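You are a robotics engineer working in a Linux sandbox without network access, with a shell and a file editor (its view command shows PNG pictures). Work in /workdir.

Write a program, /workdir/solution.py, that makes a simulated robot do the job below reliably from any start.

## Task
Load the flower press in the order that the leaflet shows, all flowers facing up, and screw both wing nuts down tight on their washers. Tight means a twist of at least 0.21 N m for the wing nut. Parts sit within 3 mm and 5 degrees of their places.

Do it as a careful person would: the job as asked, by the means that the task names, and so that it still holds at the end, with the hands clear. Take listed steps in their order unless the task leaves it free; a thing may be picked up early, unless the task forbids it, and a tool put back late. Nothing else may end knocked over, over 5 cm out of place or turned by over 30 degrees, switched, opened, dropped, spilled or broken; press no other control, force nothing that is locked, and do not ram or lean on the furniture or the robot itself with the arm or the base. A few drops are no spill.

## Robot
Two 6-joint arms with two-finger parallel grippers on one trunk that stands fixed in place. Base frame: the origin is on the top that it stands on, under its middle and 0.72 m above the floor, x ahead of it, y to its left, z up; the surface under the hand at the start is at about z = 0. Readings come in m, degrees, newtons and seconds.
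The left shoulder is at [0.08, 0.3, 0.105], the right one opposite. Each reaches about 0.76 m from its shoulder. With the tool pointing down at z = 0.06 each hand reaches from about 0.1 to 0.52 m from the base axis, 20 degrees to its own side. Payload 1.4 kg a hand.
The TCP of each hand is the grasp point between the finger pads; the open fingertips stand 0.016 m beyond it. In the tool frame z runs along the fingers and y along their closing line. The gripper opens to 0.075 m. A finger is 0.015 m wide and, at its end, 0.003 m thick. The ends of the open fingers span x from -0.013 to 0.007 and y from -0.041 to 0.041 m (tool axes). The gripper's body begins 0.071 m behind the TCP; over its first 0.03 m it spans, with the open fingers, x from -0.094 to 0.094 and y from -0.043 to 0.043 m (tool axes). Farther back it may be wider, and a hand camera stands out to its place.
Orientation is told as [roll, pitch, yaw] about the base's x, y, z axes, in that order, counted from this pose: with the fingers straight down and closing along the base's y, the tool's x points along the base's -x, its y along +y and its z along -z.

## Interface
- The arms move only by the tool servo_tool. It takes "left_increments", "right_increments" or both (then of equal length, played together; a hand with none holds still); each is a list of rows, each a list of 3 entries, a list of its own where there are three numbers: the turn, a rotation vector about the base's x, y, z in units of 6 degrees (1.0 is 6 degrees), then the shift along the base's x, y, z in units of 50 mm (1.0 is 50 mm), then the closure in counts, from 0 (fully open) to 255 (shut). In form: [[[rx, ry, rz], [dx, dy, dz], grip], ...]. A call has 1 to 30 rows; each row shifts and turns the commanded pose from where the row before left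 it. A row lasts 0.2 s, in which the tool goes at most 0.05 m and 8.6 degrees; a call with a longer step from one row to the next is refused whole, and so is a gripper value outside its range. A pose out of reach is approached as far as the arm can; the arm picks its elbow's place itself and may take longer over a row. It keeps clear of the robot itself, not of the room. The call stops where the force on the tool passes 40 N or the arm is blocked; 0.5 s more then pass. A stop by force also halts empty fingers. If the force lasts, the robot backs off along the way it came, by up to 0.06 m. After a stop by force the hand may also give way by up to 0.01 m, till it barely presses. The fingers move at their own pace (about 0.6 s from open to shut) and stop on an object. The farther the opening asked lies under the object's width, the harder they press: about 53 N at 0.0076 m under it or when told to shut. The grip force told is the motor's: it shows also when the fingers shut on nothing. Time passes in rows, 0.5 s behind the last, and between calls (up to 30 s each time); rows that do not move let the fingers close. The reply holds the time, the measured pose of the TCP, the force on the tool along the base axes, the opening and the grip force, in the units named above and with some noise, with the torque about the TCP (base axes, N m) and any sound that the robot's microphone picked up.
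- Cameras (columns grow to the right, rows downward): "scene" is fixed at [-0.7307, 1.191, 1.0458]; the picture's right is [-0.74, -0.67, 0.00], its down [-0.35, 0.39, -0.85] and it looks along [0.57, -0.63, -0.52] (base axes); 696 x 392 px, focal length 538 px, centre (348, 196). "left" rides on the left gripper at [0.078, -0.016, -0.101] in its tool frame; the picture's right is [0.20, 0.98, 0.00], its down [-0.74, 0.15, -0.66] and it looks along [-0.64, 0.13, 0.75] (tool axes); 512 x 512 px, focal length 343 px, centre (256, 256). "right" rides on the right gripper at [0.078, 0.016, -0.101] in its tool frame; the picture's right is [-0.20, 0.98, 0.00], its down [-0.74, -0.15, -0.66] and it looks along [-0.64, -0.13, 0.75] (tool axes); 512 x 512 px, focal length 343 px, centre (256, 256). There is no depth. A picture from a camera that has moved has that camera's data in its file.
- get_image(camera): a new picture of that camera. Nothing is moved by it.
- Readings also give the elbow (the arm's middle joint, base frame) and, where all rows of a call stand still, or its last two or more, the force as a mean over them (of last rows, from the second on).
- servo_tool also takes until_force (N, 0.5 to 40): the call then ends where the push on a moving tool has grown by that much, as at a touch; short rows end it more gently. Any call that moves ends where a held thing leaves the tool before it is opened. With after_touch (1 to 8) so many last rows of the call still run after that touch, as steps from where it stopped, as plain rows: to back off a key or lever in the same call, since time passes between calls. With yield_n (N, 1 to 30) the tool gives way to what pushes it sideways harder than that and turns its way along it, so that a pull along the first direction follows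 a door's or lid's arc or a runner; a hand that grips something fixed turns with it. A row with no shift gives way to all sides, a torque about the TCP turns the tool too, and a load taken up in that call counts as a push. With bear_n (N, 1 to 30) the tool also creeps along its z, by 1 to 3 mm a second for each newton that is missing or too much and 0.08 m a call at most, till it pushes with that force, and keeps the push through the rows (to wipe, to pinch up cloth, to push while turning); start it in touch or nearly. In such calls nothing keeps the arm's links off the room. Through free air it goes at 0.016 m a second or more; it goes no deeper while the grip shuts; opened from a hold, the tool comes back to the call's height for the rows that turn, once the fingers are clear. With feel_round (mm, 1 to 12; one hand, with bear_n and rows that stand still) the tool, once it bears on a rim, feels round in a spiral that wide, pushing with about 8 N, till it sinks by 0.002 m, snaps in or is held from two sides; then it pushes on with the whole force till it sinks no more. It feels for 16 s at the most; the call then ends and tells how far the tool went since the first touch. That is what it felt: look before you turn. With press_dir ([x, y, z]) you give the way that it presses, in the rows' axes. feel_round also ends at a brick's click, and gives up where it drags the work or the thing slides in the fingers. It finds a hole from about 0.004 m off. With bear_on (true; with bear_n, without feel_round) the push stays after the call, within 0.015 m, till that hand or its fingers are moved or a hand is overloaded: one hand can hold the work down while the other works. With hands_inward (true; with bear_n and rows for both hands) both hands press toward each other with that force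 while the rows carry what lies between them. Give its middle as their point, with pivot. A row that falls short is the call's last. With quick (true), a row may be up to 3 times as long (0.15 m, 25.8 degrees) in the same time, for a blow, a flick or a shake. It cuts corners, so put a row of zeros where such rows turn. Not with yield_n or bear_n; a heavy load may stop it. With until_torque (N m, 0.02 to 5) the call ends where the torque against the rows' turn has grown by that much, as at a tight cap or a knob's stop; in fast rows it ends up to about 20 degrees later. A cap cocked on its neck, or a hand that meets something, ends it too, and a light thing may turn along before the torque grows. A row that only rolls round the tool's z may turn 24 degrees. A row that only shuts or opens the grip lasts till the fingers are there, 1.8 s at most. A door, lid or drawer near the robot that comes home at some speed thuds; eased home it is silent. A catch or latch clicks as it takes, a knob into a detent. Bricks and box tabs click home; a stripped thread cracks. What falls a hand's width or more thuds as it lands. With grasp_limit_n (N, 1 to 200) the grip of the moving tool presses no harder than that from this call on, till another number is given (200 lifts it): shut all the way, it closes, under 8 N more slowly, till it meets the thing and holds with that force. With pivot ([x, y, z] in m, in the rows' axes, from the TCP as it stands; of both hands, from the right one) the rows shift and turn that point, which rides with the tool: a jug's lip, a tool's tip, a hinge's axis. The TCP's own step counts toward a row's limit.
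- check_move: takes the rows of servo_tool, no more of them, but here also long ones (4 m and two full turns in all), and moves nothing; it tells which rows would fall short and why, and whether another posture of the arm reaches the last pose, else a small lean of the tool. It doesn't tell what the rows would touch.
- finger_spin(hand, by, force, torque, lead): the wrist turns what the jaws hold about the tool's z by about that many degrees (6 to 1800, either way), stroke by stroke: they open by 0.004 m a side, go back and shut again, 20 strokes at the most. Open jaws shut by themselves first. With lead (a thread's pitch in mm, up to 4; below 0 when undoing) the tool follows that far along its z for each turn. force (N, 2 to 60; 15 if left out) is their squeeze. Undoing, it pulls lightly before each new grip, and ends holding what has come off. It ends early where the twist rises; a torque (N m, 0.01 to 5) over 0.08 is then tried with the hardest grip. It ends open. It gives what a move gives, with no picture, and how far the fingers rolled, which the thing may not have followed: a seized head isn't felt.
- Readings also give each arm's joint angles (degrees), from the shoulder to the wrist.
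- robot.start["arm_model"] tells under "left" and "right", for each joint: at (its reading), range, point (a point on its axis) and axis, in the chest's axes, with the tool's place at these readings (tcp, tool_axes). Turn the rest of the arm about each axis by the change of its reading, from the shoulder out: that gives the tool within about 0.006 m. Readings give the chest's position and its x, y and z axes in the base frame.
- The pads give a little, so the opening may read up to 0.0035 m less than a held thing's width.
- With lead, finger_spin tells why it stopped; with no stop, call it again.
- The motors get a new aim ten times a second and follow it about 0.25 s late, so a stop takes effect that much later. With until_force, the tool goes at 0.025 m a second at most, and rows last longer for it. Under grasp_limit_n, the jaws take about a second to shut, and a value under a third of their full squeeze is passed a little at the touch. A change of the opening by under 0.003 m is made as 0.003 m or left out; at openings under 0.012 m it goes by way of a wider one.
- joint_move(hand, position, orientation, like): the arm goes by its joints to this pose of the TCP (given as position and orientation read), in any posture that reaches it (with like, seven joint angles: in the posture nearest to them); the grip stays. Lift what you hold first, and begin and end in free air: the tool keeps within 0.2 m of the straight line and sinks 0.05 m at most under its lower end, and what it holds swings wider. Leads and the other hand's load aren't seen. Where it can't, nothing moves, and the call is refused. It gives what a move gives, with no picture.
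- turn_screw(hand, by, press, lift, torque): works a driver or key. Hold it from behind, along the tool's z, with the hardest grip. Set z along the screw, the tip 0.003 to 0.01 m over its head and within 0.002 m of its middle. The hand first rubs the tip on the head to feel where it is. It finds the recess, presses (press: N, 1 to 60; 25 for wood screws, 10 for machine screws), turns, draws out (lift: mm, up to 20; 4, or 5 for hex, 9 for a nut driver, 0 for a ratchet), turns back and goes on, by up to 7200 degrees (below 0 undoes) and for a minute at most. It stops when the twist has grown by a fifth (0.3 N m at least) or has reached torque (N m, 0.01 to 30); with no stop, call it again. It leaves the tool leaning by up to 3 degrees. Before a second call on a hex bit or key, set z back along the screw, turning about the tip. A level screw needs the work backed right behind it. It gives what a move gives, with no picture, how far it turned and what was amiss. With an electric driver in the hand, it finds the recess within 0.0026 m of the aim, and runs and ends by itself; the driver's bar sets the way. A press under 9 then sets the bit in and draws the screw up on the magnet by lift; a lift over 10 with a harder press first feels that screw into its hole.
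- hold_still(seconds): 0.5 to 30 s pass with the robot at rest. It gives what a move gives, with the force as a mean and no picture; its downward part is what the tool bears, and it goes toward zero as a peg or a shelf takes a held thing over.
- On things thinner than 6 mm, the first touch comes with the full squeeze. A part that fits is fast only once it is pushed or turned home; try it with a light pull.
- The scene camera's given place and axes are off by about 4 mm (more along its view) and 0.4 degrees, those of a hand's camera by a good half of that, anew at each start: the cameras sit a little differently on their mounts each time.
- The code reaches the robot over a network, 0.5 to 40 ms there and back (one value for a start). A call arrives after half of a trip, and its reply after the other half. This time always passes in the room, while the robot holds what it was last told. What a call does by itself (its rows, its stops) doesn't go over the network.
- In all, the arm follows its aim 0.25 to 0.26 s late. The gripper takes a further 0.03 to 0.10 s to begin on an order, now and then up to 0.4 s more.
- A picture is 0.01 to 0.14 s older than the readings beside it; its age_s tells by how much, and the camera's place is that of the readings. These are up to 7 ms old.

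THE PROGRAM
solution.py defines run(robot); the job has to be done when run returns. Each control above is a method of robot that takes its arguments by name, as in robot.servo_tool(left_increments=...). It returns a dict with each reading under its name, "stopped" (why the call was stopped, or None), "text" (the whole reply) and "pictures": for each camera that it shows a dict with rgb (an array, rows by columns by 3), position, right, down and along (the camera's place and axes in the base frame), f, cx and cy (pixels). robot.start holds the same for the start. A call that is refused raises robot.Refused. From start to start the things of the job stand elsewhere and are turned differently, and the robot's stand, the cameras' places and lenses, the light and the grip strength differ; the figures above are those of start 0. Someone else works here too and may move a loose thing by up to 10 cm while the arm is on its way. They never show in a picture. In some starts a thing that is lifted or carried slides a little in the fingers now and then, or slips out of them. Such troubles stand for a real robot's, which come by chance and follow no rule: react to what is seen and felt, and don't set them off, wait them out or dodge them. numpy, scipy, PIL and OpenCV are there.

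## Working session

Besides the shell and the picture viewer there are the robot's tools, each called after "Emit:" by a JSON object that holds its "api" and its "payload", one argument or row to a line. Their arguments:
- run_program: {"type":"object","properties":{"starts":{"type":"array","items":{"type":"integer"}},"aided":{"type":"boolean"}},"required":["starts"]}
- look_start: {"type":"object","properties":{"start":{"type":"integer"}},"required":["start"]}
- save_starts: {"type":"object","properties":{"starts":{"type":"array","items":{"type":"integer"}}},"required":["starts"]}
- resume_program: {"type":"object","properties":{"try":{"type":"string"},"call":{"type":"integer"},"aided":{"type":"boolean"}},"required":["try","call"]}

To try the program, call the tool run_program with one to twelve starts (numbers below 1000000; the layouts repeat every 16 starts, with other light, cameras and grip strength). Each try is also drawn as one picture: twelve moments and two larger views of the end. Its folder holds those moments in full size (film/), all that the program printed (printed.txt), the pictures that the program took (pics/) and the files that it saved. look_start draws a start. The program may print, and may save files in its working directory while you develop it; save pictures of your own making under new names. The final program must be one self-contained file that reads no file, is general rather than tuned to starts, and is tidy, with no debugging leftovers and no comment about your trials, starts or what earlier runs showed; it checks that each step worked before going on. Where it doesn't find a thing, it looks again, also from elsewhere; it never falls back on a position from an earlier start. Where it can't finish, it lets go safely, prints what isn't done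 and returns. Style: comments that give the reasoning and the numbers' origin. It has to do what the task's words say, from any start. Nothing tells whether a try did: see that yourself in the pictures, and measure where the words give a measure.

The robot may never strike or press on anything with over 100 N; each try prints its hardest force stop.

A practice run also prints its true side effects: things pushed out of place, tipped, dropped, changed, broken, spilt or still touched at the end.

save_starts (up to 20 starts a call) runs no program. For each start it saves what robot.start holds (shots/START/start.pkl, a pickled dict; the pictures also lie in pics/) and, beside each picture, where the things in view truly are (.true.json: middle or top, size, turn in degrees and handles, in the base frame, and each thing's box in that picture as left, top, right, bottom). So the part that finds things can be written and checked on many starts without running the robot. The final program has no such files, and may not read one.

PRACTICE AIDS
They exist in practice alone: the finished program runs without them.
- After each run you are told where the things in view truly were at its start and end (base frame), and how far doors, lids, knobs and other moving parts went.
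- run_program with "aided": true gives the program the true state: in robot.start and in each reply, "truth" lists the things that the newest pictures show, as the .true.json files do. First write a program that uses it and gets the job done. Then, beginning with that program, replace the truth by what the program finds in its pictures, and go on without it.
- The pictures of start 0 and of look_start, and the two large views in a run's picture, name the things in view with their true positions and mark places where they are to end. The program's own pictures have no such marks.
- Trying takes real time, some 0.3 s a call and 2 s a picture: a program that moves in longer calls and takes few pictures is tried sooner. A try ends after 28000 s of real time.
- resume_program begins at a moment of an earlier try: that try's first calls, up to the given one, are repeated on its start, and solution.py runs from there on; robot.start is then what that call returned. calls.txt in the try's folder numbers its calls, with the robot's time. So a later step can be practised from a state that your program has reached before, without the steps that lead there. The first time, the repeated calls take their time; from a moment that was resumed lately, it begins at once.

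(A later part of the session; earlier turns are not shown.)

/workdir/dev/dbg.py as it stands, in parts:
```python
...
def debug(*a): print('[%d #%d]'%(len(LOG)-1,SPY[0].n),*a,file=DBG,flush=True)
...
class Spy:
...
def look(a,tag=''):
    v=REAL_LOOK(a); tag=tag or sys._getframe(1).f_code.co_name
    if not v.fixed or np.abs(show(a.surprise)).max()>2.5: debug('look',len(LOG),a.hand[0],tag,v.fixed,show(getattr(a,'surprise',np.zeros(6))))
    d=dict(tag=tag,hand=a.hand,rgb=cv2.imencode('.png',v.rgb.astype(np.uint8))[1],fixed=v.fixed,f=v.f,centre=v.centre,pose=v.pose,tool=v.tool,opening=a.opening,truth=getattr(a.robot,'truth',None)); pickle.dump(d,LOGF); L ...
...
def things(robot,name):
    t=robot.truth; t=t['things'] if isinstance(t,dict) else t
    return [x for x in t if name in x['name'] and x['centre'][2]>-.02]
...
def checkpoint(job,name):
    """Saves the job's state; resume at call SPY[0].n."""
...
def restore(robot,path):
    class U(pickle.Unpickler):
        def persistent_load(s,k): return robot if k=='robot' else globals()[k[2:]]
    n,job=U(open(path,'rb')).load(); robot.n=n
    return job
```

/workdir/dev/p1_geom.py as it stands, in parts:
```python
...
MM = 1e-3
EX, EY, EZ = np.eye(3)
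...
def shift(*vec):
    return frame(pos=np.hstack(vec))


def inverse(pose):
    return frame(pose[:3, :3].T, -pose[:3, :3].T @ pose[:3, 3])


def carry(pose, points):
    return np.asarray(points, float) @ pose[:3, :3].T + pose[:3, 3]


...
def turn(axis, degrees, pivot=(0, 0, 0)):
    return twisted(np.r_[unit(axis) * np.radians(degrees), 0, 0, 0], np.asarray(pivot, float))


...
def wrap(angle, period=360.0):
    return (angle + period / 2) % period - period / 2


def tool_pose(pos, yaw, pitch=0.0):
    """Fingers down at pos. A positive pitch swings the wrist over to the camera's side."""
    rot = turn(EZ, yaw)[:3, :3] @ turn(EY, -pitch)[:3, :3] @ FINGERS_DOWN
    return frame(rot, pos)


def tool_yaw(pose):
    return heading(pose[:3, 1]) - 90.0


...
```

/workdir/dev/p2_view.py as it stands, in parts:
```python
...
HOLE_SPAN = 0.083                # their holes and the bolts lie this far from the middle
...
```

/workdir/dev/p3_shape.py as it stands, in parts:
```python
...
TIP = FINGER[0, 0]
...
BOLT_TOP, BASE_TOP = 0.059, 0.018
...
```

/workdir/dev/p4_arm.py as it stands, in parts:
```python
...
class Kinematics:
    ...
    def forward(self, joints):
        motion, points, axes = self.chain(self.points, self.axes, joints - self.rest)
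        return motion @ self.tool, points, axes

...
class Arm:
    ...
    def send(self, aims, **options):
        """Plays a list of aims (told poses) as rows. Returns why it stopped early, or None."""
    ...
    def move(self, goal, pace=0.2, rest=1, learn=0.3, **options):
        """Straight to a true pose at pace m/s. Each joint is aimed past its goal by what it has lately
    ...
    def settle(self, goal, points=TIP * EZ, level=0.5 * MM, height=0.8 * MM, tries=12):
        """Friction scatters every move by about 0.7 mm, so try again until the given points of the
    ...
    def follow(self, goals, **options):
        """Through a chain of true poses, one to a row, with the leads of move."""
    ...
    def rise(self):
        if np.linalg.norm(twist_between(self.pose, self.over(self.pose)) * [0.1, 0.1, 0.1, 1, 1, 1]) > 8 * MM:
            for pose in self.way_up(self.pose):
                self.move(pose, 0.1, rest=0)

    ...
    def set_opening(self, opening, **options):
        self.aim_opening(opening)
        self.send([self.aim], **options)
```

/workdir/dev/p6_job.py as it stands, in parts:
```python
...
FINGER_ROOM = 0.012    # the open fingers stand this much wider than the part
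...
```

```bash
cd /workdir/dev; for f in dbg.py off.py lg.py build.py e7.py e8.py e9.py e10.py e11.py e12.py; do echo "#### $f"; cat $f; done
```

```text
#### dbg.py
import pickle,sys
np.set_printoptions(linewidth=200,suppress=True,precision=2)
def show(t): return np.r_[np.degrees(t[:3]),t[3:]*1e3]
def sp(T): return show(twist_between(np.eye(4),T))
DBG=open('debug.txt','w')
def debug(*a): print('[%d #%d]'%(len(LOG)-1,SPY[0].n),*a,file=DBG,flush=True)
SPY=[]
class Spy:
    def __init__(s,robot): s.r=robot; s.start=robot.start; s.Refused=robot.Refused; s.f=open('replies.txt','w'); s.n=0; s.truth=None; SPY.append(s)
    def __getattr__(s,name):
        fn=getattr(s.r,name)
        def call(**k):
            r=fn(**k); s.n+=1
            if r.get('truth'): s.truth=r['truth']
            a={x:(np.round(np.sum([np.r_[np.array(w[0])*6,np.array(w[1])*50] for w in y],0),2).tolist(),len(y),y[-1][2]) if x.endswith('increments') else y for x,y in k.items()}
            other='right_' if 'left' in str(k) else 'left_'
            s.f.write('#%d %s %s\n   stopped=%r %s\n'%(s.n,name,a,r.get('stopped'),' | '.join(l for l in r['text'].split('\n') if not l.startswith((other,'chest')) and 'elbow:' not in l) if name!='get_image' else '')); s.f.flush()
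            return r
        return call
REAL_LOOK=Arm.look
LOG=[]; LOGF=open('log.pkl','wb')
def look(a,tag=''):
    v=REAL_LOOK(a); tag=tag or sys._getframe(1).f_code.co_name
    if not v.fixed or np.abs(show(a.surprise)).max()>2.5: debug('look',len(LOG),a.hand[0],tag,v.fixed,show(getattr(a,'surprise',np.zeros(6))))
    d=dict(tag=tag,hand=a.hand,rgb=cv2.imencode('.png',v.rgb.astype(np.uint8))[1],fixed=v.fixed,f=v.f,centre=v.centre,pose=v.pose,tool=v.tool,opening=a.opening,truth=getattr(a.robot,'truth',None)); pickle.dump(d,LOGF); LOGF.flush(); LOG.append(0); return v
Arm.look=look
def spy(a,target,dist,yaw,pitch,pixel=(256,110)):
    T=tool_pose((0,0,0),yaw,pitch); C=T@a.camera
    ray=unit(C[:3,:3]@np.r_[(np.array(pixel)-256)/343,1])
    return shift(np.array(target)-dist*ray-C[:3,3])@T
def things(robot,name):
    t=robot.truth; t=t['things'] if isinstance(t,dict) else t
    return [x for x in t if name in x['name'] and x['centre'][2]>-.02]
def flat(o,depth=0):
    """objects -> plain data"""
    if isinstance(o,(Arm,)): return ('Arm',o.hand)
    return o
def checkpoint(job,name):
    """Saves the job's state; resume at call SPY[0].n."""
    import io
    class P(pickle.Pickler):
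        def persistent_id(s,o):
            if isinstance(o,Spy): return 'robot'
            if isinstance(o,type) and globals().get(o.__name__) is o: return 'c:'+o.__name__
            for k in('SHEET','BOARD','NUT','WASHER'):
                if o is globals()[k]: return 'c:'+k
    def plain(o):
        return o
    for a in job.arms: a.reply={k:v for k,v in a.reply.items() if k!='pictures'}; a.tip_views=[None]*len(a.tip_views)
    with open('ck_%s.pkl'%name,'wb') as f: P(f,protocol=2).dump((SPY[0].n,job))
    debug('checkpoint',name,SPY[0].n)
def restore(robot,path):
    class U(pickle.Unpickler):
        def persistent_load(s,k): return robot if k=='robot' else globals()[k[2:]]
    n,job=U(open(path,'rb')).load(); robot.n=n
    return job
#### off.py
import sys,pickle,glob,json
import numpy as np
exec(''.join(open(p).read() for p in sorted(glob.glob('/workdir/dev/p[0-9]*_*.py'))))
np.set_printoptions(linewidth=200,suppress=True,precision=2)
class Fake:
    def __init__(s,n): s.start=pickle.load(open(f'/workdir/shots/{n}/start.pkl','rb'))
def arms(n=0,mat=None):
    r=Fake(n); mat=shift(.275,.05,0) if mat is None else mat
    return Arm(r,'left',mat),Arm(r,'right',mat)
def load(run):
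    f=open(glob.glob(f'/workdir/runs/{run}/log.pkl' if '_' in run else f'/workdir/runs/{run}*/log.pkl')[0],'rb'); out=[]
    try:
        while 1: out.append(pickle.load(f))
    except (EOFError,pickle.UnpicklingError): pass
    return out[0] if isinstance(out[0],list) else out
def pic(d): return d['rgb'] if d['rgb'].ndim==3 else cv2.imdecode(d['rgb'],1)
def views(run,idx=None):
    out=[]; log=load(run)
    for d in (log if idx is None else [log[k] for k in idx]):
        v=View(dict(rgb=pic(d),f=d['f'],cx=d['centre'][0]+.5,cy=d['centre'][1]+.5,right=EX,down=EY,along=EZ,position=np.zeros(3)))
        v.pose,v.tool,v.d=d['pose'],d['tool'],d; v.clear&=~grown(finger_shape(d['opening']).mask(v,v.tool),6); v.clear[385:]=False; out.append(v)
    return out

def draw(v,items,scale=2,box=None):
    im=cv2.resize(v.rgb.astype(np.uint8)[...,::-1].copy(),None,fx=scale,fy=scale,interpolation=cv2.INTER_CUBIC)
    for shape,pose in items:
        _,px,n=shape.outline(v,pose)
        for p,m,ok in zip(px,n,v.shows(px)):
            q=(p+.5)*scale-.5; cv2.circle(im,tuple(np.round(q*16).astype(int).tolist()),12,(0,255,0) if ok else (0,0,255),-1,cv2.LINE_AA,4)
    if box is not None: x0,y0,x1,y1=(np.array(box)*scale).astype(int); im=im[max(y0,0):y1,max(x0,0):x1]
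    return im
def sheet(ims,cols):
    h=max(i.shape[0] for i in ims); w=max(i.shape[1] for i in ims); rows=(len(ims)+cols-1)//cols
    S=np.zeros((rows*h,cols*w,3),np.uint8)
    for k,im in enumerate(ims): S[k//cols*h:k//cols*h+im.shape[0],k%cols*w:k%cols*w+im.shape[1]]=im
    cv2.imwrite('/tmp/s.png',S)
def show(t): return np.r_[np.degrees(t[:3]),t[3:]*1e3]
def sp(T): return show(twist_between(np.eye(4),T))
#### lg.py
import sys,pickle,glob,cv2,numpy as np
# lg.py run cols scale idx[:x0,y0,x1,y1] ...
exec(open('/workdir/dev/off.py').read()); log=load(sys.argv[1]); cols,scale=int(sys.argv[2]),float(sys.argv[3]); ims=[]
for a in sys.argv[4:]:
    k,_,box=a.partition(':'); d=log[int(k)]; im=pic(d)[...,::-1]
    if box: x0,y0,x1,y1=map(int,box.split(',')); im=im[y0:y1,x0:x1]
    im=cv2.resize(np.ascontiguousarray(im),None,fx=scale,fy=scale,interpolation=cv2.INTER_AREA if scale<1 else cv2.INTER_CUBIC)
    cv2.putText(im,'%s %s'%(k,d['tag']),(4,14),0,.5,(0,255,0),1); ims.append(im)
h=max(i.shape[0] for i in ims); w=max(i.shape[1] for i in ims); rows=(len(ims)+cols-1)//cols
S=np.zeros((rows*h,cols*w,3),np.uint8)
for k,im in enumerate(ims): S[k//cols*h:k//cols*h+im.shape[0],k%cols*w:k%cols*w+im.shape[1]]=im
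cv2.imwrite('/tmp/s.png',S)
#### build.py
import sys,glob
parts=sorted(glob.glob('/workdir/dev/p[0-9]*_*.py'))
src=''.join(open(p).read() for p in parts)
for e in sys.argv[1:]: src+='\n\n'+open('/workdir/dev/'+e).read()
open('/workdir/solution.py','w').write(src)
compile(src,'solution.py','exec')
#### e7.py
def run(robot):
    robot=Spy(robot); job=Job(robot); L,R=job.arms
    for p,y,pi in [((-.05,-.3,.13),0,0),((-.04,-.2,.12),45,0),((0,-.15,.12),90,0),((-.04,-.15,.10),130,0),((-.06,-.15,.11),30,15),((-.02,-.3,.10),-30,10)]:
        job.use(R).move(tool_pose(p,y,pi)); R.look()
    for p,y,pi in [((-.05,.27,.13),0,0),((-.04,.1,.12),-45,0),((0,.03,.12),-90,0),((-.13,.10,.12),-100,0),((-.12,.0,.10),-130,0),((-.06,0,.11),-30,15),((0,.045,.10),-90,10)]:
        job.use(L).move(tool_pose(p,y,pi)); v=L.look()
    job.measure_press(v)
    def mk(n,y):
        s=Strip(n); s.pose=shift(0,y,RAIL_TOP+s.thickness); return s
    pads=[mk('pad',y) for y in RAIL_ROWS[:4]]; purple,pink,yellow,lid=[mk(n,y) for n,y in zip(('purple','pink','yellow','lid'),RAIL_ROWS[4:])]
    try:
        job.stack(pads[0]); job.shift_strip(L,purple,.145)
        for st in (pink,pads[1],yellow,pads[2],purple,pads[3],lid):
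            if st in (pink,yellow,lid): job.shift_strip(R,st,-.145)
            job.stack(st)
        checkpoint(job,'lid')
    except Trouble as e:
        print('TROUBLE',e,robot.n); debug('TROUBLE',e)
        a=job.active; here=a.pose; a.set_opening(.075) if not a.load else 0
        for dx,yaw in((0,0),(-.03,-40),(-.03,40)):
            try: a.travel(shift(dx,0,.13-here[2,3])@turn(EZ,yaw,here[:3,3])@here); a.look()
            except Trouble: pass
#### e8.py
def rows_to(arm,goals):
    rows=[]; before=arm.aim
    for g in goals:
        told=arm.told_for(g)[0]; st=twist_between(before,told); rows.append([(np.degrees(st[:3])/6).tolist(),(st[3:]/.05).tolist(),arm.grip]); before=told
    return {arm.hand+'_increments':rows}
def run(robot):
    print([k for k in robot.start])
    robot=Spy(robot); job=restore(robot,'/workdir/runs/017_start8/ck_lid.pkl'); L,R=job.arms
    B=L.to_mat
    for k,(p,yaw,pi) in enumerate([((.08,.009,.017),-116,0),((.08,.009,.017),-90,0),((.08,.009,.017),-180,0),((.08,.009,.017),-180,20),((.1,.009,.017),-90,0),((.12,.009,.017),-90,0),((.14,.009,.017),-90,0),((.07,-.048,.017),-149,0),((.072,.054,.017),-158,0),((.067,.118,.017),-29,0),((.067,.118,.017),-119,0)]):
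        g=B@tool_pose(p,yaw,pi); r=robot.check_move(**rows_to(L,[B@tool_pose((.2,.05,.095),yaw,0),shift(0,0,.08)@g,g])); debug(p,yaw,pi,round(L.room(g)),r['text'][:400],[k for k in r] if k==0 else '')
    # touch
    L.aim_opening(.03); g=tool_pose((-.075,.07,MAT_TOP+TIP),-45); L.travel(shift(0,0,.006)@g); L.look()
    for d in(3,2,1,0,-1,-2,-3,-4,-6,-8):
        if d>=0: L.move(shift(0,0,d*MM)@g,.02)
        else: L.send([shift(0,0,-(1 if d>-5 else 2)*MM)@L.aim]*2)
        L.send([L.aim]*3); v=L.look(); debug('touch',d,sp(inverse(g)@v.tool),round((v.tool[2,3]-g[2,3])*1e3,2),L.reply['left_mean force'],(L.told[:3,3]-L.aim[:3,3])*1e3)
    L.move(shift(0,0,.01)@g)
    for k,y in enumerate((-.025,-.075)):
        w=Part('washer',WASHER,.018,10,[[0,0,-WASHER_THICKNESS]]); w.pose=shift(-.085,y,.0175)@turn(EZ,-90)
        job.locate=lambda part,view,guess,sl: best_fit(part.shape,[guess@shift(x,y,0) for x,y in sl],[view],[1,1,0,3*MM,3*MM,.3*MM],(6,4,2.5,1.5),.55)
        job.pick(L,w,lambda pose: tool_pose(pose[:3,3]+[0,0,TIP-3.2*MM],-90))
        seat=shift(0,0,job.top+WASHER_THICKNESS)@job.press@shift((2*k-1)*HOLE_SPAN,0,0)
        job.enter_bolts(L,seat,3.5*MM); job.slide_down(L,seat)
        L.aim_opening(.06); L.travel(job.press@tool_pose((-.045,0,.1),0,10)); v=L.look(); f=Fit(WASHER,seat,[v],[1,1,0,2*MM,2*MM,1*MM]); debug('washer',sp(inverse(seat)@f.pose),f.support); job.measure_press(v)
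    del job.locate
    checkpoint(job,'washers')
#### e9.py
def press_view(job,L):
    L.travel(job.press@tool_pose((-.045,0,.1),0,10)); v=L.look(); job.measure_press(v); return v
def nut_grasp(job,pose,closing,pitch,relief):
    down=unit(closing[2]*closing-EZ)
    tool=frame(np.c_[np.cross(closing,down),closing,down],carry(pose,WING_TIP[1]*EZ))@turn(EY,-pitch)@shift(-.075*MM*pitch,0,3*MM-TIP)
    return tool
def run(robot):
    robot=Spy(robot); job=restore(robot,'/workdir/runs/017_start8/ck_lid.pkl'); L,R=job.arms; job.parts=[]; job.pedestals=[]; job.top=.0496
    for k,y in enumerate((-.025,-.075)):
        w=Washer(); w.pose=shift(-.085,y,.0175)@turn(EZ,-90)
        job.pick(L,w,lambda pose: tool_pose(pose[:3,3]+[0,0,TIP-3.2*MM],-90))
        seat=shift(0,0,job.top+WASHER_THICKNESS)@job.press@shift((2*k-1)*HOLE_SPAN,0,0)
        job.enter_bolts(L,seat,3.5*MM); job.slide_down(L,seat)
        L.aim_opening(.06); v=press_view(job,L); f=Fit(WASHER,seat,[v],[1,1,0,2*MM,2*MM,1*MM]); debug('washer',sp(inverse(seat)@f.pose),f.support)
    checkpoint(job,'washers')
    nut=Nut(); nut.pose=L.to_mat@np.eye(4); nut.pose=shift(.117-.275,-.044-.05,.005)@turn(EZ,38)@turn(EX,117)@shift(0,0,-.0085)
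    relief=job.relief(); pts=hand_points(nut.width,nut.width+FINGER_ROOM)
    best=None
    for sign in(1,-1):
        for lean in (40,35,30,25,20,15,10,0):
            closing=sign*nut.pose[:3,0]; wings=nut.pose[:3,2]
            s=np.sign(np.cross(closing,-EZ)@wings)   # +1: camera on the wings' side
            g=nut_grasp(job,nut.pose,closing,s*lean,relief); c=relief.clearance(carry(g,pts)); g=shift(0,0,.3*MM-c)@g
            ok=abs(c)<2*MM and L.reaches(g); debug(sign,s*lean,round(tool_yaw(g)),round(c*1e3,1),round(L.room(g)),ok)
            if ok:
                score=lean+(45 if s>0 else 60)
                if best is None or score>best[0]: best=(score,sign,s*lean)
                break
    _,sign,pitch=best
    def grasp(pose):
        g=nut_grasp(job,pose,sign*pose[:3,0],pitch,relief); floor=nut.corners(pose)[:,2].min()
        return shift(0,0,floor+.3*MM-carry(g,pts)[:,2].min())@g
    job.pick(L,nut,grasp); job.track(L)
    found=None
    for r in (5,10,15,20,25,30,35,40):
        opts=[]
        for psi in range(-180,180,15):
            N=shift(0,0,job.top+6.9*MM*np.sin(np.radians(r))+.5*MM)@turn(EZ,psi)@turn(EX,r); g=N@inverse(nut.in_hand)
            c=min(relief.clearance(carry(g,pts[-360:]))-6*MM,relief.clearance(carry(g,pts[:-360]))-2*MM)
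            if c>0: opts.append((L.room(g),psi,g,N))
        opts.sort(key=lambda o:-o[0]); debug(r,[(round(o[0]),o[1],round(tool_yaw(o[2]))) for o in opts])
        for o in opts[:3]:
            if o[0]>8 and L.reaches(o[2]): found=o; break
        if found: break
    _,psi,g,N=found
    L.travel(shift(0,0,.008)@g); job.track(L); g=N@inverse(nut.in_hand); L.move(g,.03); L.settle(g,level=2*MM,height=.7*MM,tries=3); job.track(L)
    L.load=None; L.set_opening(nut.width+FINGER_ROOM); L.look(); L.rise(); v=press_view(job,L)
    nut.pose=shift(0,0,job.top)@turn(EZ,psi)
    f=best_fit(NUT,[shift(x,y,0)@nut.pose@turn(EZ,a) for x in(0,-.005,.005) for y in(0,-.005,.005) for a in(0,-20,20)],[v],Nut.spread,Nut.reaches); debug('upright?',sp(f.pose),f.support); nut.pose=f.pose
    job.nut=nut; checkpoint(job,'nut')
#### e10.py
def press_view(job,L):
    L.travel(job.press@tool_pose((-.045,0,.1),0,10)); v=L.look(); job.measure_press(v); return v
def nut_grasp(job,pose,closing,pitch,relief):
    down=unit(closing[2]*closing-EZ)
    tool=frame(np.c_[np.cross(closing,down),closing,down],carry(pose,WING_TIP[1]*EZ))@turn(EY,-pitch)@shift(-.075*MM*pitch,0,3*MM-TIP)
    return tool
def run(robot):
    robot=Spy(robot); job=restore(robot,'/workdir/runs/019_start8/ck_washers.pkl'); L,R=job.arms
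    nut=Nut(); nut.pose=L.to_mat@np.eye(4); nut.pose=shift(.117-.275,-.044-.05,.005)@turn(EZ,38)@turn(EX,117)@shift(0,0,-.0085)
    relief=job.relief(); pts=hand_points(nut.width,nut.width+FINGER_ROOM)
    best=None
    for sign in(1,-1):
        for lean in (40,35,30,25,20,15,10,0):
            closing=sign*nut.pose[:3,0]; wings=nut.pose[:3,2]
            s=np.sign(np.cross(closing,-EZ)@wings)   # +1: camera on the wings' side
            g=nut_grasp(job,nut.pose,closing,s*lean,relief); c=relief.clearance(carry(g,pts)); g=shift(0,0,.3*MM-c)@g
            ok=abs(c)<2*MM and L.reaches(g); debug(sign,s*lean,round(tool_yaw(g)),round(c*1e3,1),round(L.room(g)),ok)
            if ok:
                score=lean+(45 if s>0 else 60)
                if best is None or score>best[0]: best=(score,sign,s*lean)
                break
    _,sign,pitch=best
    def grasp(pose):
        g=nut_grasp(job,pose,sign*pose[:3,0],pitch,relief); floor=nut.corners(pose)[:,2].min()
        return shift(0,0,floor+.3*MM-carry(g,pts)[:,2].min())@g
    job.pick(L,nut,grasp); job.track(L)
    found=None
    for r in (5,10,15,20,25,30,35,40):
        opts=[]
        for psi in range(-180,180,15):
            N=shift(0,0,job.top+6.9*MM*np.sin(np.radians(r))+.5*MM)@turn(EZ,psi)@turn(EX,r); g=N@inverse(nut.in_hand)
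            c=min(relief.clearance(carry(g,pts[-360:]))-6*MM,relief.clearance(carry(g,pts[:-360]))-2*MM)
            if c>0: opts.append((L.room(g),psi,g,N))
        opts.sort(key=lambda o:-o[0]); debug(r,[(round(o[0]),o[1],round(tool_yaw(o[2]))) for o in opts])
        for o in opts[:3]:
            if o[0]>8 and L.reaches(o[2]): found=o; break
        if found: break
    _,psi,g,N=found
    L.travel(shift(0,0,.008)@g); job.track(L); g=N@inverse(nut.in_hand); L.move(g,.03); L.settle(g,level=2*MM,height=.7*MM,tries=3); job.track(L)
    L.load=None; L.set_opening(nut.width+FINGER_ROOM); L.look(); L.rise(); v=press_view(job,L)
    nut.pose=shift(0,0,job.top)@turn(EZ,psi)
    f=best_fit(NUT,[shift(x,y,0)@nut.pose@turn(EZ,a) for x in(0,-.005,.005) for y in(0,-.005,.005) for a in(0,-20,20)],[v],Nut.spread,Nut.reaches); debug('upright?',sp(f.pose),f.support); nut.pose=f.pose
    job.nut=nut; checkpoint(job,'nut')
#### e11.py
def run(robot):
    robot=Spy(robot); job=restore(robot,'/workdir/runs/020_start8/ck_nut.pkl'); L,R=job.arms; nut=job.nut
    nut.pose=shift(-.0042,.001,job.top)@turn(EZ,73); nut.spread=(1,1,6,3*MM,3*MM,.3*MM)
    def grasp(pose):
        yaw=heading(pose[:3,0])-90; yaw=wrap(yaw+52,180)-52
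        return tool_pose(pose[:3,3]+[0,0,5*MM+TIP],yaw)
    job.pick(L,nut,grasp)
    bolt=carry(job.press,[-HOLE_SPAN,0,0]); Y0=45
    def at(h):
        own=heading((tool_pose((0,0,0),Y0)@nut.in_hand)[:3,0])
        return shift(bolt[0],bolt[1],BOLT_TOP+h)@turn(EZ,own)@inverse(nut.in_hand)
    L.travel(at(.012)); v=L.look(); job.track(L,v); job.measure_press(v); bolt=carry(job.press,[-HOLE_SPAN,0,0])
    def state(tag):
        L.send([L.aim]*3); p=job.track(L); debug(tag,'nut',(p[:3,3]-bolt-BOLT_TOP*EZ)*1e3,round(angle_between(p[:3,2],EZ),1),L.reply['left_mean force'],L.reply['left_wrist_torque'],[(t['centre'],t['yaw'],t.get('tilt')) for t in things(robot,'nut')])
    m=L.settle(at(.0015),carry(nut.in_hand,nut.holes),.5*MM,1*MM); state('settled %.1f'%m)
    for h in(-1,-2.5,-4):
        L.move(at(h*MM),.02,learn=0); state('down %g'%h)
    checkpoint(job,'ontip')
    for k in range(4):
        T=L.pose; dz=-2*MM if k<2 else 0
        for part in range(2 if k==0 else 1):
            angs=np.linspace(0,180,24)[1:]
            if k==0: angs=angs[:12] if part==0 else angs[12:]
            L.follow([shift(0,0,dz-a/360*MM)@turn(EZ,-a,bolt)@T for a in angs]); state('stroke %d'%k)
        L.move(L.pose,learn=0); N=L.pose@nut.in_hand
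        L.load=None; L.set_opening(nut.width+FINGER_ROOM); v=L.look()
        f=Fit(NUT,N,[v],(3,3,5,1*MM,1*MM,2*MM),nut.reaches); debug('free',(f.pose[:3,3]-bolt-BOLT_TOP*EZ)*1e3,round(angle_between(f.pose[:3,2],EZ),1),heading(f.pose[:3,0]),f.support,[(t['centre'],t['yaw'],t.get('tilt')) for t in things(robot,'nut')])
        nut.pose=f.pose; yaw=wrap(heading(f.pose[:3,0])-90-Y0,180)+Y0
        g=tool_pose([bolt[0],bolt[1],f.pose[2,3]+5*MM+TIP],yaw); L.move(g); L.settle(g,level=.8*MM,tries=3)
        L.set_opening(0,grasp_limit_n=20); debug('regrip',L.opening,L.squeeze); L.load=nut; nut.in_hand=inverse(L.pose)@nut.pose
    checkpoint(job,'started')
#### e12.py
def run(robot):
    robot=Spy(robot); job=restore(robot,'/workdir/runs/021_start8/ck_ontip.pkl'); L,R=job.arms; nut=job.nut
    bolt=carry(job.press,[-HOLE_SPAN,0,0]); Y0=45; seat=BOLT_TOP-1.5*MM
    tr=lambda:[(t['centre'],t['yaw'],t.get('tilt')) for t in things(robot,'nut') if t['centre'][2]>.03]
    for k in range(18):
        T=L.pose; angs=np.r_[3.5,np.linspace(10,180,24),180]
        st=L.follow([shift(0,0,(-1*MM if k<2 else 0)-a/360*MM)@turn(EZ,-a,bolt)@T for a in angs],until_torque=.15)
        turned=wrap(tool_yaw(T)-tool_yaw(L.pose)-90)+90; seat-=turned/360*MM
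        debug('stroke',k,st,round(turned,1),L.force,L.torque,round(seat*1e3,1),L.reply['time_s'])
        if st:
            L.send([L.aim]*3); L.look(); debug(' rest',round(tool_yaw(L.pose),1),L.force,L.torque,tr())
            if turned<140 and k>5: break
        yaw=tool_yaw(L.pose)
        L.load=None; L.set_opening(nut.width+FINGER_ROOM); v=L.look(); debug('   ',tr())
        yaw=wrap(yaw-Y0,180)+Y0
        g=tool_pose([bolt[0],bolt[1],seat+5*MM+TIP],yaw); L.move(g); L.settle(g,level=.8*MM,tries=3)
        L.set_opening(0,grasp_limit_n=20); debug('   regrip',L.opening,L.squeeze); L.load=nut; nut.in_hand=inverse(L.pose)@nut.pose
    checkpoint(job,'seated')
    L.set_opening(0,grasp_limit_n=200)
    for k in range(25):
        st=L.send([turn(L.pose[:3,2]*0+EZ,-1.5,L.aim[:3,3])@L.aim]*4); L.look()
        debug('step',k,st,round(tool_yaw(L.pose),1),'lag',round(tool_yaw(L.told)-tool_yaw(L.aim),2),L.force,L.torque,L.opening,tr(),[x for x in L.reply['text'].split('\n') if 'sound' in x or 'crack' in x])
        if abs(L.torque[2])>1.3: break
    L.load=None; L.set_opening(.05); L.rise(); L.look()
```

```bash
cd /workdir; ls runs; ls runs/022*; cat runs/022*/debug.txt | tail -40; tail -30 runs/022*/calls.txt; tail -c 3000 runs/022*/replies.txt
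```

```text
002_start1
003_start2
004_start1
004_start24
004_start6
005_start8
006_start8
007_start3
007_start8
008_start8
009_start8
010_start8
011_start8
012_start14
013_start14
014_start14
015_start14
016_start14
017_start10
017_start2
017_start5
017_start8
018_start8
019_start8
020_start8
021_start8
022_start8
calls.txt
debug.txt
film
film.png
log.pkl
pics
printed.txt
replies.txt
solution.py
[-1 #382] stroke 0 None 178.8 [ 1.8 -5.4  7.4] [0.18 0.31 0.11] 57.0 434.0
[0 #384]     [([0.275, 0.133, 0.065], -46.0, 0)]
[0 #388]    regrip 0.032 16.2
[0 #389] stroke 1 None 178.9 [ 1.1 -1.2 -0.8] [-0.06  0.02  0.06] 56.5 452.4
[1 #391]     [([0.275, 0.133, 0.065], 136.0, 0)]
[1 #395]    regrip 0.032 16.2
[1 #396] stroke 2 None 179.0 [ 1.6 -3.5  0.5] [-0.07 -0.03  0.12] 56.0 468.3
[2 #398]     [([0.275, 0.133, 0.064], -43.0, 0)]
[2 #403]    regrip 0.032 16.2
[2 #404] stroke 3 None 179.0 [-2.2  0.9 -3.1] [-0.14 -0.08  0.13] 55.5 485.8
[3 #406]     [([0.275, 0.133, 0.064], 138.0, 0)]
[3 #410]    regrip 0.032 16.3
[3 #411] stroke 4 None 178.9 [ 0.6 -3.2 -0.6] [-0.08 -0.01  0.11] 55.0 501.8
[4 #413]     [([0.275, 0.133, 0.063], -41.0, 0)]
[4 #418]    regrip 0.032 16.0
[4 #419] stroke 5 None 179.1 [ 4.4 -4.2 -0.4] [0.04 0.   0.1 ] 54.5 522.7
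[5 #421]     [([0.275, 0.133, 0.063], 140.0, 0)]
[5 #424]    regrip 0.032 16.5
[5 #425] stroke 6 None 178.7 [ 2.7 -5.6 -0.4] [ 0.04 -0.02  0.12] 54.0 538.6
[6 #427]     [([0.275, 0.133, 0.062], -39.0, 0)]
[6 #432]    regrip 0.032 16.2
[6 #433] stroke 7 None 178.3 [ 0.4 -2.4 -0.7] [-0.1  -0.05  0.09] 53.5 558.5
[7 #435]     [([0.275, 0.133, 0.062], 143.0, 0)]
[7 #439]    regrip 0.032 16.0
[7 #440] stroke 8 None 178.7 [ 1.7 -2.8  0.4] [-0.01 -0.04  0.1 ] 53.0 577.4
[8 #442]     [([0.275, 0.133, 0.061], -35.0, 0)]
[8 #445]    regrip 0.032 16.4
[8 #446] stroke 9 None 178.6 [ 3.1 -3.9  1.5] [-0.05 -0.06  0.09] 52.5 593.7
[9 #448]     [([0.275, 0.133, 0.061], 146.0, 0)]
[9 #451]    regrip 0.032 16.3
[9 #452] stroke 10 None 179.3 [ 3.6 -3.6  0.3] [ 0.02 -0.01  0.05] 52.0 610.6
[10 #454]     [([0.275, 0.133, 0.06], -33.0, 0)]
[10 #458]    regrip 0.032 16.9
[10 #459] stroke 11 None 178.6 [-2.8  3.5 -1.7] [-0.1  -0.1   0.14] 51.5 628.4
[11 #461]     [([0.275, 0.133, 0.06], 150.0, 0)]
[11 #466]    regrip 0.032 16.3
439 568.7 s servo_tool
440 577.4 s servo_tool
441 578.3 s servo_tool
442 578.3 s get_image
443 584.0 s servo_tool
444 585.0 s servo_tool
445 586.7 s servo_tool
446 593.7 s servo_tool
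447 594.6 s servo_tool
448 594.6 s get_image
449 600.3 s servo_tool
450 601.3 s servo_tool
451 602.8 s servo_tool
452 610.6 s servo_tool
453 611.5 s servo_tool
454 611.5 s get_image
455 617.3 s servo_tool
456 618.2 s servo_tool
457 619.1 s servo_tool
458 620.6 s servo_tool
459 628.4 s servo_tool
460 629.3 s servo_tool
461 629.3 s get_image
462 635.1 s servo_tool
463 636.0 s servo_tool
464 637.0 s servo_tool
465 637.9 s servo_tool
466 639.4 s servo_tool
467 642.9 s servo_tool
468 644.2 s servo_tool
ents': ([0.04, -0.64, -1.26, 1.69, 0.43, -0.11], 2, 104)}
   stopped=None time_s: 636.0 | left_position: [0.2739, 0.1231, 0.0745] | left_orientation: [-3.5, -2.3, 51.7] | left_force: [-1.4, -0.4, -1.4] | left_wrist_torque: [-0.03, 0.06, 0.07] | left_gripper_width: 0.0448 | left_finger_force: 0.0 | left_joint angles: [31.7, -0.5, 0.0, 116.4, 60.3, 91.9, 83.3] | left joints allow a turn about the tool's z of: [210.0, -30.0]
#464 servo_tool {'left_increments': ([0.01, -0.08, -0.06, 1.69, -0.7, 0.3], 2, 104)}
   stopped=None time_s: 637.0 | left_position: [0.2758, 0.1224, 0.0755] | left_orientation: [-3.8, -2.3, 51.7] | left_force: [-5.7, 1.5, -2.2] | left_wrist_torque: [-0.01, 0.07, 0.08] | left_gripper_width: 0.0448 | left_finger_force: 0.0 | left_joint angles: [31.6, -0.3, 0.0, 116.0, 60.3, 91.9, 83.2] | left joints allow a turn about the tool's z of: [210.0, -30.0]
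#465 servo_tool {'left_increments': ([0.09, 0.12, 0.32, -2.37, -0.17, -0.27], 2, 104)}
   stopped=None time_s: 637.9 | left_position: [0.2752, 0.1216, 0.0759] | left_orientation: [-3.8, -2.3, 51.5] | left_force: [1.3, -1.3, -0.3] | left_wrist_torque: [-0.06, -0.01, 0.07] | left_gripper_width: 0.0448 | left_finger_force: 0.1 | left_joint angles: [31.8, -0.4, 0.0, 116.0, 60.3, 91.9, 83.2] | left joints allow a turn about the tool's z of: [210.0, -30.0]
#466 servo_tool {'left_increments': ([0.0, 0.0, 0.0, 0.0, 0.0, 0.0], 1, 255), 'grasp_limit_n': 20}
   stopped=None time_s: 639.4 | left_position: [0.2742, 0.1219, 0.0751] | left_orientation: [-3.7, -2.5, 51.5] | left_force: [4.3, -1.8, 1.3] | left_mean force: [3.48, -1.99, 0.7] | left_wrist_torque: [-0.02, 0.05, -0.01] | left_gripper_width: 0.032 | left_finger_force: 16.3 | left_joint angles: [32.0, -0.5, 0.0, 116.2, 60.3, 92.0, 83.3] | left joints allow a turn about the tool's z of: [210.0, -30.0]
#467 servo_tool {'left_increments': ([13.37, -2.5, -179.13, 6.24, -11.47, 4.69], 26, 255), 'until_torque': 0.15}
   stopped='stopped in row 8 (left hand): the held thing left the tool; the commanded pose is now the measured one' time_s: 642.9 | left_position: [0.2807, 0.1208, 0.0737] | left_orientation: [-1.1, -5.3, 1.4] | left_force: [0.7, 0.1, 0.4] | left_wrist_torque: [0.06, 0.08, -0.09] | left_gripper_width: 0.0179 | left_finger_force: 15.8 | left_joint angles: [35.2, 6.8, 0.0, 108.5, 59.8, 92.3, 36.5] | left joints allow a turn about the tool's z of: [160.0, -80.0] | stopped in row 8 (left hand): the held thing left the tool; the commanded pose is now the measured one
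#468 servo_tool {'left_increments': ([0.0, 0.0, 0.0, 0.0, 0.0, 0.0], 4, 255)}
   stopped=None time_s: 644.2 | left_position: [0.2807, 0.1206, 0.0738] | left_orientation: [-1.1, -5.4, 1.4] | left_force: [4.5, -3.4, 1.5] | left_mean force: [3.01, -1.87, 1.79] | left_wrist_torque: [0.2, 0.07, -0.13] | left_gripper_width: 0.0176 | left_finger_force: 16.6 | left_joint angles: [35.3, 6.7, 0.0, 108.6, 59.8, 92.4, 36.5] | left joints allow a turn about the tool's z of: [160.0, -80.0]
```

```bash
cd /workdir/dev; cat > e13.py <<'EOF'
def run(robot):
    robot=Spy(robot); job=restore(robot,'/workdir/runs/021_start8/ck_ontip.pkl'); L,R=job.arms; nut=job.nut
    bolt=carry(job.press,[-HOLE_SPAN,0,0]); Y0=45; seat=BOLT_TOP-1.5*MM
    tr=lambda:[(t['centre'],t['yaw'],t.get('tilt')) for t in things(robot,'nut') if t['centre'][2]>.03]
    for k in range(11):
        T=L.pose; angs=np.r_[3.5,np.linspace(10,180,24),180]
        st=L.follow([shift(0,0,(-1*MM if k<2 else 0)-a/360*MM)@turn(EZ,-a,bolt)@T for a in angs],until_torque=.15)
        turned=wrap(tool_yaw(T)-tool_yaw(L.pose)-90)+90; seat-=turned/360*MM
        yaw=tool_yaw(L.pose)
        L.load=None; L.set_opening(nut.width+FINGER_ROOM); v=L.look(); debug('   ',tr())
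        yaw=wrap(yaw-Y0,180)+Y0
        g=tool_pose([bolt[0],bolt[1],seat+5*MM+TIP],yaw); L.move(g); L.settle(g,level=.8*MM,tries=3)
        L.set_opening(0,grasp_limit_n=200); debug('   regrip',L.opening,L.squeeze); L.load=nut; nut.in_hand=inverse(L.pose)@nut.pose
    job.seat=seat; checkpoint(job,'near')
    L.load=None
    for rep in range(2):
        T=L.pose; a=0
        while a<179:
            step=15 if rep==0 and a<150 else 3
            st=L.follow([shift(0,0,-b/360*MM)@turn(EZ,-b,bolt)@T for b in a+step*np.array([1/3,2/3,1,1])]); a+=step
            L.send([L.aim]*2); v=L.look()
            ax=L.kin.forward(L.joints); r=L.told[:3,3]-ax[1][5]; t7=(L.torque+np.cross(r,L.force))@ax[2][5]
            debug('step',a,st,round(tool_yaw(v.tool),1),'lag',round(tool_yaw(L.told)-tool_yaw(L.aim),2),L.force,L.torque,round(t7,2),L.opening,tr(),[x for x in L.reply['text'].split('\n') if 'sound' in x or 'crack' in x])
            if abs(L.torque[2])>1.6 or L.opening<.027: L.set_opening(.05); L.rise(); L.look(); return
        yaw=tool_yaw(L.pose); L.set_opening(nut.width+FINGER_ROOM); yaw=wrap(yaw-Y0,180)+Y0; seat-=.5*MM
        g=tool_pose([bolt[0],bolt[1],seat+5*MM+TIP],yaw); L.move(g); L.settle(g,level=.8*MM,tries=3); L.set_opening(0,grasp_limit_n=200)
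    L.set_opening(.05); L.rise(); L.look()
EOF
python3 build.py dbg.py e13.py
```

```text
(no output)
```

Emit:
{"api": "resume_program", "payload": {
  "try": "021_start8",
  "call": 381,
  "aided": true
}}

```text
start 8: the program ran to its end; ended at 730 s after 217 calls; force stops 0; side effects: none; picture: runs/023_start8/film.png
truly, at the start (base frame, m): corrugated card pad middle [0.275, 0.195, 0.017], turned 0.0 degrees; flower blotter middle [0.275, -0.177, 0.016], turned 0.0 degrees; corrugated card pad middle [0.275, 0.277, 0.017], turned 0.0 degrees; flower blotter middle [0.275, -0.259, 0.016], turned 0.0 degrees; corrugated card pad middle [0.275, 0.359, 0.017], turned 0.0 degrees; flower blotter middle [0.275, -0.095, 0.016], turned 0.0 degrees; corrugated card pad middle [0.275, 0.441, 0.017], turned 0.0 degrees; flower press lid middle [0.275, -0.34, 0.02], turned 0.0 degrees; flower press base middle [0.275, 0.05, 0.033], turned -90.0 degrees; project board middle [0.275, 0.05, 0.008], turned -90.0 degrees; leaflet middle [0.513, 0.103, 0.273], turned -90.0 degrees; filled resin mould middle [0.7, 0.33, 0.146], turned 90.0 degrees; yellow t-shirt middle [0.14, 0.64, 0.032], its own corners (two of the hem, then the upper outer ends) [[0.144, 0.561, 0.001], [0.141, 0.633, 0.001], [0.244, 0.679, 0.001], [0.065, 0.579, 0.001]], the middle of its top edge [0.165, 0.734, 0.002], 21% lying open; round gift tag middle [0.715, -0.332, 0.154], turned 90.0 degrees; dish of teal paint middle [0.71, 0.44, 0.148], turned 90.0 degrees
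truly, at the end (base frame, m): corrugated card pad middle [0.276, 0.05, 0.02], turned -90.0 degrees; flower blotter middle [0.276, 0.05, 0.023], turned -90.0 degrees; corrugated card pad middle [0.275, 0.052, 0.026], turned -90.0 degrees; flower blotter middle [0.275, 0.05, 0.029], turned -90.0 degrees; corrugated card pad middle [0.275, 0.052, 0.032], turned -90.0 degrees; flower blotter middle [0.275, 0.051, 0.035], turned -90.0 degrees; flower press lid middle [0.274, 0.051, 0.045], turned -90.0 degrees; washer middle [0.274, 0.134, 0.051], turned -91.0 degrees; wing nut middle [0.275, 0.134, 0.06], turned 105.0 degrees; flower press base middle [0.275, 0.051, 0.033], turned -90.0 degrees; project board middle [0.275, 0.05, 0.008], turned -90.0 degrees; leaflet middle [0.513, 0.103, 0.273], turned -90.0 degrees; leaflet middle [0.037, -0.403, -0.187], turned -90.0 degrees
```

```bash
cd /workdir; grep -v regrip runs/023*/debug.txt | cut -c1-220
```

```text
[0 #384]     [([0.275, 0.133, 0.065], -46.0, 0)]
[1 #391]     [([0.275, 0.133, 0.065], 136.0, 0)]
[2 #398]     [([0.275, 0.133, 0.064], -44.0, 0)]
[3 #406]     [([0.275, 0.133, 0.064], 138.0, 0)]
[4 #414]     [([0.275, 0.133, 0.063], -41.0, 0)]
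[5 #422]     [([0.275, 0.133, 0.063], 140.0, 0)]
[6 #429]     [([0.275, 0.133, 0.062], -39.0, 0)]
[7 #437]     [([0.275, 0.133, 0.062], 141.0, 0)]
[8 #445]     [([0.275, 0.133, 0.061], -38.0, 0)]
[9 #453]     [([0.275, 0.133, 0.061], 144.0, 0)]
[10 #461]     [([0.275, 0.133, 0.06], -35.0, 0)]
[10 #466] checkpoint near 466
[11 #469] step 15 None 41.0 lag 1.0 [-3.6 -0.5 -3.3] [0.09 0.01 0.1 ] 0.02 0.0314 [([0.274, 0.133, 0.063], -49.0, 1)] []
[12 #472] step 30 None 26.0 lag 1.14 [ 1.9 -4.3 -0.4] [0.18 0.05 0.11] 0.3 0.0314 [([0.274, 0.133, 0.063], -64.0, 1)] []
[13 #475] step 45 None 10.9 lag 1.16 [-5.6  1.4 -3.9] [ 0.06 -0.08  0.11] 0.02 0.0314 [([0.274, 0.133, 0.063], -79.0, 1)] []
[14 #478] step 60 None -4.0 lag 1.03 [ 0.1 -1.4 -2.6] [0.1  0.05 0.13] 0.18 0.0314 [([0.274, 0.134, 0.061], -94.0, 1)] []
[15 #481] step 75 None -19.0 lag 1.35 [ 0.3 -1.7  0. ] [ 0.17 -0.01  0.11] 0.16 0.0314 [([0.274, 0.134, 0.063], -109.0, 1)] []
[16 #484] step 90 None -34.0 lag 1.26 [ 0.7 -0.7 -1. ] [ 0.12 -0.02  0.12] 0.12 0.0314 [([0.276, 0.134, 0.062], -124.0, 0)] []
[17 #487] step 105 None -49.5 lag 0.81 [ 1.9 -2.9 -2.1] [ 0.   -0.07  0.12] 0.13 0.0314 [([0.276, 0.133, 0.06], -140.0, 1)] []
[18 #490] step 120 None -64.4 lag 0.88 [ 4.1 -5.  -1. ] [ 0.08 -0.04  0.09] -0.01 0.0314 [([0.275, 0.133, 0.06], -154.0, 0)] []
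[19 #493] step 135 None -79.4 lag 1.09 [-2.2  0.9 -4.4] [-0.03 -0.08  0.12] 0.23 0.0314 [([0.275, 0.133, 0.061], -169.0, 0)] []
[20 #496] step 150 None -94.4 lag 0.9 [ 0.4 -0.4 -6. ] [-0.01 -0.11  0.1 ] 0.1 0.0314 [([0.276, 0.133, 0.06], 176.0, 0)] []
[21 #499] step 153 None -97.7 lag 0.46 [ 4.4 -5.4 -2.7] [-0.03  0.    0.1 ] -0.13 0.0314 [([0.275, 0.133, 0.06], 172.0, 0)] []
[22 #502] step 156 None -101.0 lag 0.39 [-0.4  0.6 -4.7] [-0.03 -0.06  0.1 ] 0.14 0.0314 [([0.275, 0.133, 0.061], 169.0, 0)] []
[23 #505] step 159 None -103.9 lag 0.51 [-1.2  0.2 -5.6] [ 0.02 -0.1   0.08] 0.15 0.0314 [([0.276, 0.133, 0.061], 166.0, 0)] []
[24 #508] step 162 None -106.8 lag 0.39 [-0.4 -0.1 -4.4] [-0.1   0.01  0.09] 0.13 0.0314 [([0.275, 0.133, 0.06], 163.0, 0)] []
[25 #511] step 165 None -109.9 lag 0.52 [-2.9  4.  -4.5] [-0.01 -0.05  0.05] 0.26 0.0314 [([0.275, 0.133, 0.062], 160.0, 1)] []
[26 #514] step 168 None -112.8 lag 0.7 [-2.7  1.8 -5.4] [ 0.02 -0.11  0.18] 0.33 0.0314 [([0.276, 0.133, 0.06], 157.0, 0)] []
[27 #517] step 171 None -115.6 lag 0.59 [ 3.6 -5.3 -0.6] [-0.03  0.01  0.15] -0.1 0.0314 [([0.276, 0.133, 0.06], 155.0, 0)] []
[28 #520] step 174 None -118.7 lag 0.62 [-1.3  0.6 -5.1] [-0.03 -0.08  0.13] 0.21 0.0314 [([0.275, 0.133, 0.06], 152.0, 0)] []
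[29 #523] step 177 None -121.7 lag 0.64 [-2.5  2.9 -4.1] [-0.05 -0.06  0.14] 0.32 0.0314 [([0.275, 0.133, 0.061], 149.0, 0)] []
[30 #526] step 180 None -124.7 lag 0.66 [-0.7  0.4 -6.5] [-0.01 -0.12  0.1 ] 0.15 0.0314 [([0.275, 0.133, 0.061], 146.0, 0)] []
[31 #535] step 3 None 53.3 lag 0.6 [-2.6 -2.7 -1.8] [ 0.11 -0.02  0.12] 0.1 0.0314 [([0.274, 0.133, 0.062], 144.0, 2)] []
[32 #538] step 6 None 50.7 lag 1.17 [ 3.  -2.7 -0.6] [0.06 0.08 0.2 ] 0.37 0.0314 [([0.274, 0.133, 0.062], 141.0, 2)] []
[33 #541] step 9 None 47.8 lag 1.21 [ 2.1 -2.1 -0.9] [-0.04  0.05  0.18] 0.31 0.0314 [([0.274, 0.133, 0.063], 138.0, 2)] []
[34 #544] step 12 None 45.0 lag 1.43 [-3.8  2.1 -3.2] [-0.03  0.06  0.22] 0.04 0.0314 [([0.274, 0.133, 0.063], 136.0, 2)] []
[35 #547] step 15 None 42.0 lag 1.57 [-4.2  3.4 -3.6] [-0.06  0.02  0.22] -0.01 0.0314 [([0.274, 0.133, 0.062], 133.0, 2)] []
[36 #550] step 18 None 38.9 lag 1.5 [ 2.1 -1.2  0.6] [-0.02  0.1   0.3 ] 0.4 0.0314 [([0.274, 0.133, 0.061], 130.0, 2)] []
[37 #553] step 21 None 35.8 lag 1.55 [ 4.2 -4.2 -1.4] [-0.03  0.05  0.24] 0.49 0.0314 [([0.274, 0.133, 0.061], 126.0, 2)] []
[38 #556] step 24 None 33.3 lag 1.88 [ 0.7 -2.3 -2.3] [0.11 0.07 0.24] 0.33 0.0314 [([0.274, 0.134, 0.061], 124.0, 2)] []
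[39 #559] step 27 None 30.5 lag 2.05 [ 2.4 -4.2 -0.1] [0.13 0.05 0.35] 0.55 0.0314 [([0.274, 0.133, 0.062], 121.0, 2)] []
[40 #562] step 30 None 27.7 lag 2.11 [ 3.8 -3.6 -0.5] [0.13 0.06 0.34] 0.54 0.0314 [([0.274, 0.133, 0.061], 119.0, 2)] []
[41 #565] step 33 None 24.7 lag 2.25 [-6.5  2.3 -4. ] [0.13 0.03 0.31] 0.11 0.0314 [([0.274, 0.134, 0.061], 116.0, 2)] []
[42 #568] step 36 None 22.0 lag 2.39 [-1.2  0.5 -1.9] [0.11 0.09 0.35] 0.31 0.0314 [([0.274, 0.134, 0.061], 113.0, 2)] []
[43 #571] step 39 None 19.1 lag 2.67 [-0.6 -1.6 -0.6] [0.21 0.06 0.39] 0.44 0.0314 [([0.274, 0.134, 0.061], 110.0, 2)] []
[44 #574] step 42 None 16.2 lag 2.78 [-3.8  0.2 -1.8] [0.18 0.01 0.37] 0.32 0.0314 [([0.273, 0.134, 0.061], 107.0, 2)] []
[45 #577] step 45 None 13.2 lag 2.94 [-5.8  1.9 -3. ] [0.24 0.06 0.42] 0.29 0.0314 [([0.273, 0.134, 0.061], 105.0, 2)] []
[46 #580] step 48 None 10.3 lag 2.91 [-4.9  1.7 -2.3] [0.2  0.05 0.38] 0.28 0.0314 [([0.273, 0.134, 0.061], 102.0, 2)] []
[47 #583] step 51 None 6.9 lag 2.43 [ 0.  -1.2 -1.8] [0.19 0.03 0.35] 0.39 0.0314 [([0.274, 0.134, 0.061], 102.0, 2)] []
[48 #586] step 54 None 4.0 lag 2.63 [-1.6 -0.2 -1.3] [ 0.07 -0.01  0.32] 0.33 0.031 [([0.275, 0.133, 0.061], 101.0, 1)] []
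[49 #589] step 57 None 0.3 lag 1.94 [ 5.5 -3.4  0.1] [-0.01  0.01  0.31] 0.43 0.031 [([0.275, 0.133, 0.061], 101.0, 0)] []
[50 #592] step 60 None -3.4 lag 1.27 [ 4.9 -4.1 -0.1] [-0.05  0.01  0.18] 0.32 0.0307 [([0.275, 0.133, 0.061], 101.0, 0)] []
[51 #595] step 63 stopped in row 4 (left hand): the held thing left the tool; the commanded pose is now the measured one -7.3 lag 0.0 [-0.3 -0.3  1.5] [0.17 0.   0.  ] 0.0 0.009 [([0.274, 0.138, 0.061], 105.0, 5)] []
```

```bash
cd /workdir/dev; cat > e14.py <<'EOF'
def run(robot):
    robot=Spy(robot); job=restore(robot,'/workdir/runs/023_start8/ck_near.pkl'); L,R=job.arms; nut=job.nut
    bolt=carry(job.press,[-HOLE_SPAN,0,0]); seat=job.seat
    tr=lambda:[(t['centre'],t['yaw'],t.get('tilt')) for t in things(robot,'nut') if t['centre'][2]>.03]
    L.load=None; L.set_opening(.045); wings=tool_yaw(L.pose)-90
    fork=lambda yaw: tool_pose([bolt[0],bolt[1],seat+4*MM+TIP],yaw)@shift(3.3*MM,0,0)
    yaw=wings-25
    for rep in range(4):
        L.move(fork(yaw)); L.look(); L.settle(fork(yaw),level=.8*MM,tries=3); L.set_opening(.015); debug('closed',L.opening,L.squeeze)
        while yaw>-135:
            step=15 if rep==0 or (rep==1 and yaw>-50) else 4
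            st=L.follow([fork(b) for b in yaw-step*np.array([1/3,2/3,1,1])]); yaw-=step
            L.send([L.aim]*2); v=L.look()
            debug('step',round(yaw),st,round(tool_yaw(v.tool),1),'lag',round(tool_yaw(L.told)-tool_yaw(L.aim),2),L.force,L.torque,L.squeeze,L.opening,(v.tool[:3,3]-fork(yaw)[:3,3])*1e3,tr(),[x for x in L.reply['text'].split('\n') if 'sound' in x or 'crack' in x])
            if abs(L.torque[2])>1.5 or L.opening>.026 or st: L.set_opening(.05); L.rise(); L.look(); return
        L.set_opening(.045); yaw+=180
    L.set_opening(.05); L.rise(); L.look()
EOF
python3 build.py dbg.py e14.py
```

```text
(no output)
```

Emit:
{"api": "resume_program", "payload": {
  "try": "023_start8",
  "call": 466,
  "aided": true
}}

```text
start 8: the program ran to its end; ended at 756 s after 156 calls; force stops 0; side effects: none; picture: runs/024_start8/film.png
truly, at the start (base frame, m): corrugated card pad middle [0.275, 0.195, 0.017], turned 0.0 degrees; flower blotter middle [0.275, -0.177, 0.016], turned 0.0 degrees; corrugated card pad middle [0.275, 0.277, 0.017], turned 0.0 degrees; flower blotter middle [0.275, -0.259, 0.016], turned 0.0 degrees; corrugated card pad middle [0.275, 0.359, 0.017], turned 0.0 degrees; flower blotter middle [0.275, -0.095, 0.016], turned 0.0 degrees; corrugated card pad middle [0.275, 0.441, 0.017], turned 0.0 degrees; flower press lid middle [0.275, -0.34, 0.02], turned 0.0 degrees; flower press base middle [0.275, 0.05, 0.033], turned -90.0 degrees; project board middle [0.275, 0.05, 0.008], turned -90.0 degrees; leaflet middle [0.513, 0.103, 0.273], turned -90.0 degrees; filled resin mould middle [0.7, 0.33, 0.146], turned 90.0 degrees; yellow t-shirt middle [0.14, 0.64, 0.032], its own corners (two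 of the hem, then the upper outer ends) [[0.144, 0.561, 0.001], [0.141, 0.633, 0.001], [0.244, 0.679, 0.001], [0.065, 0.579, 0.001]], the middle of its top edge [0.165, 0.734, 0.002], 21% lying open; round gift tag middle [0.715, -0.332, 0.154], turned 90.0 degrees; dish of teal paint middle [0.71, 0.44, 0.148], turned 90.0 degrees
truly, at the end (base frame, m): corrugated card pad middle [0.275, 0.049, 0.02], turned -90.0 degrees; flower blotter middle [0.275, 0.049, 0.023], turned -90.0 degrees; corrugated card pad middle [0.274, 0.051, 0.026], turned -91.0 degrees; flower blotter middle [0.275, 0.05, 0.029], turned -90.0 degrees; corrugated card pad middle [0.275, 0.051, 0.032], turned -90.0 degrees; flower blotter middle [0.274, 0.05, 0.035], turned -90.0 degrees; flower press lid middle [0.274, 0.051, 0.045], turned -90.0 degrees; washer middle [0.274, 0.132, 0.051], turned -93.0 degrees; wing nut middle [0.274, 0.133, 0.06], turned 83.0 degrees; flower press base middle [0.274, 0.05, 0.033], turned -90.0 degrees; project board middle [0.275, 0.05, 0.008], turned -90.0 degrees; leaflet middle [0.513, 0.103, 0.273], turned -90.0 degrees; leaflet middle [0.037, -0.403, -0.187], turned -90.0 degrees
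```

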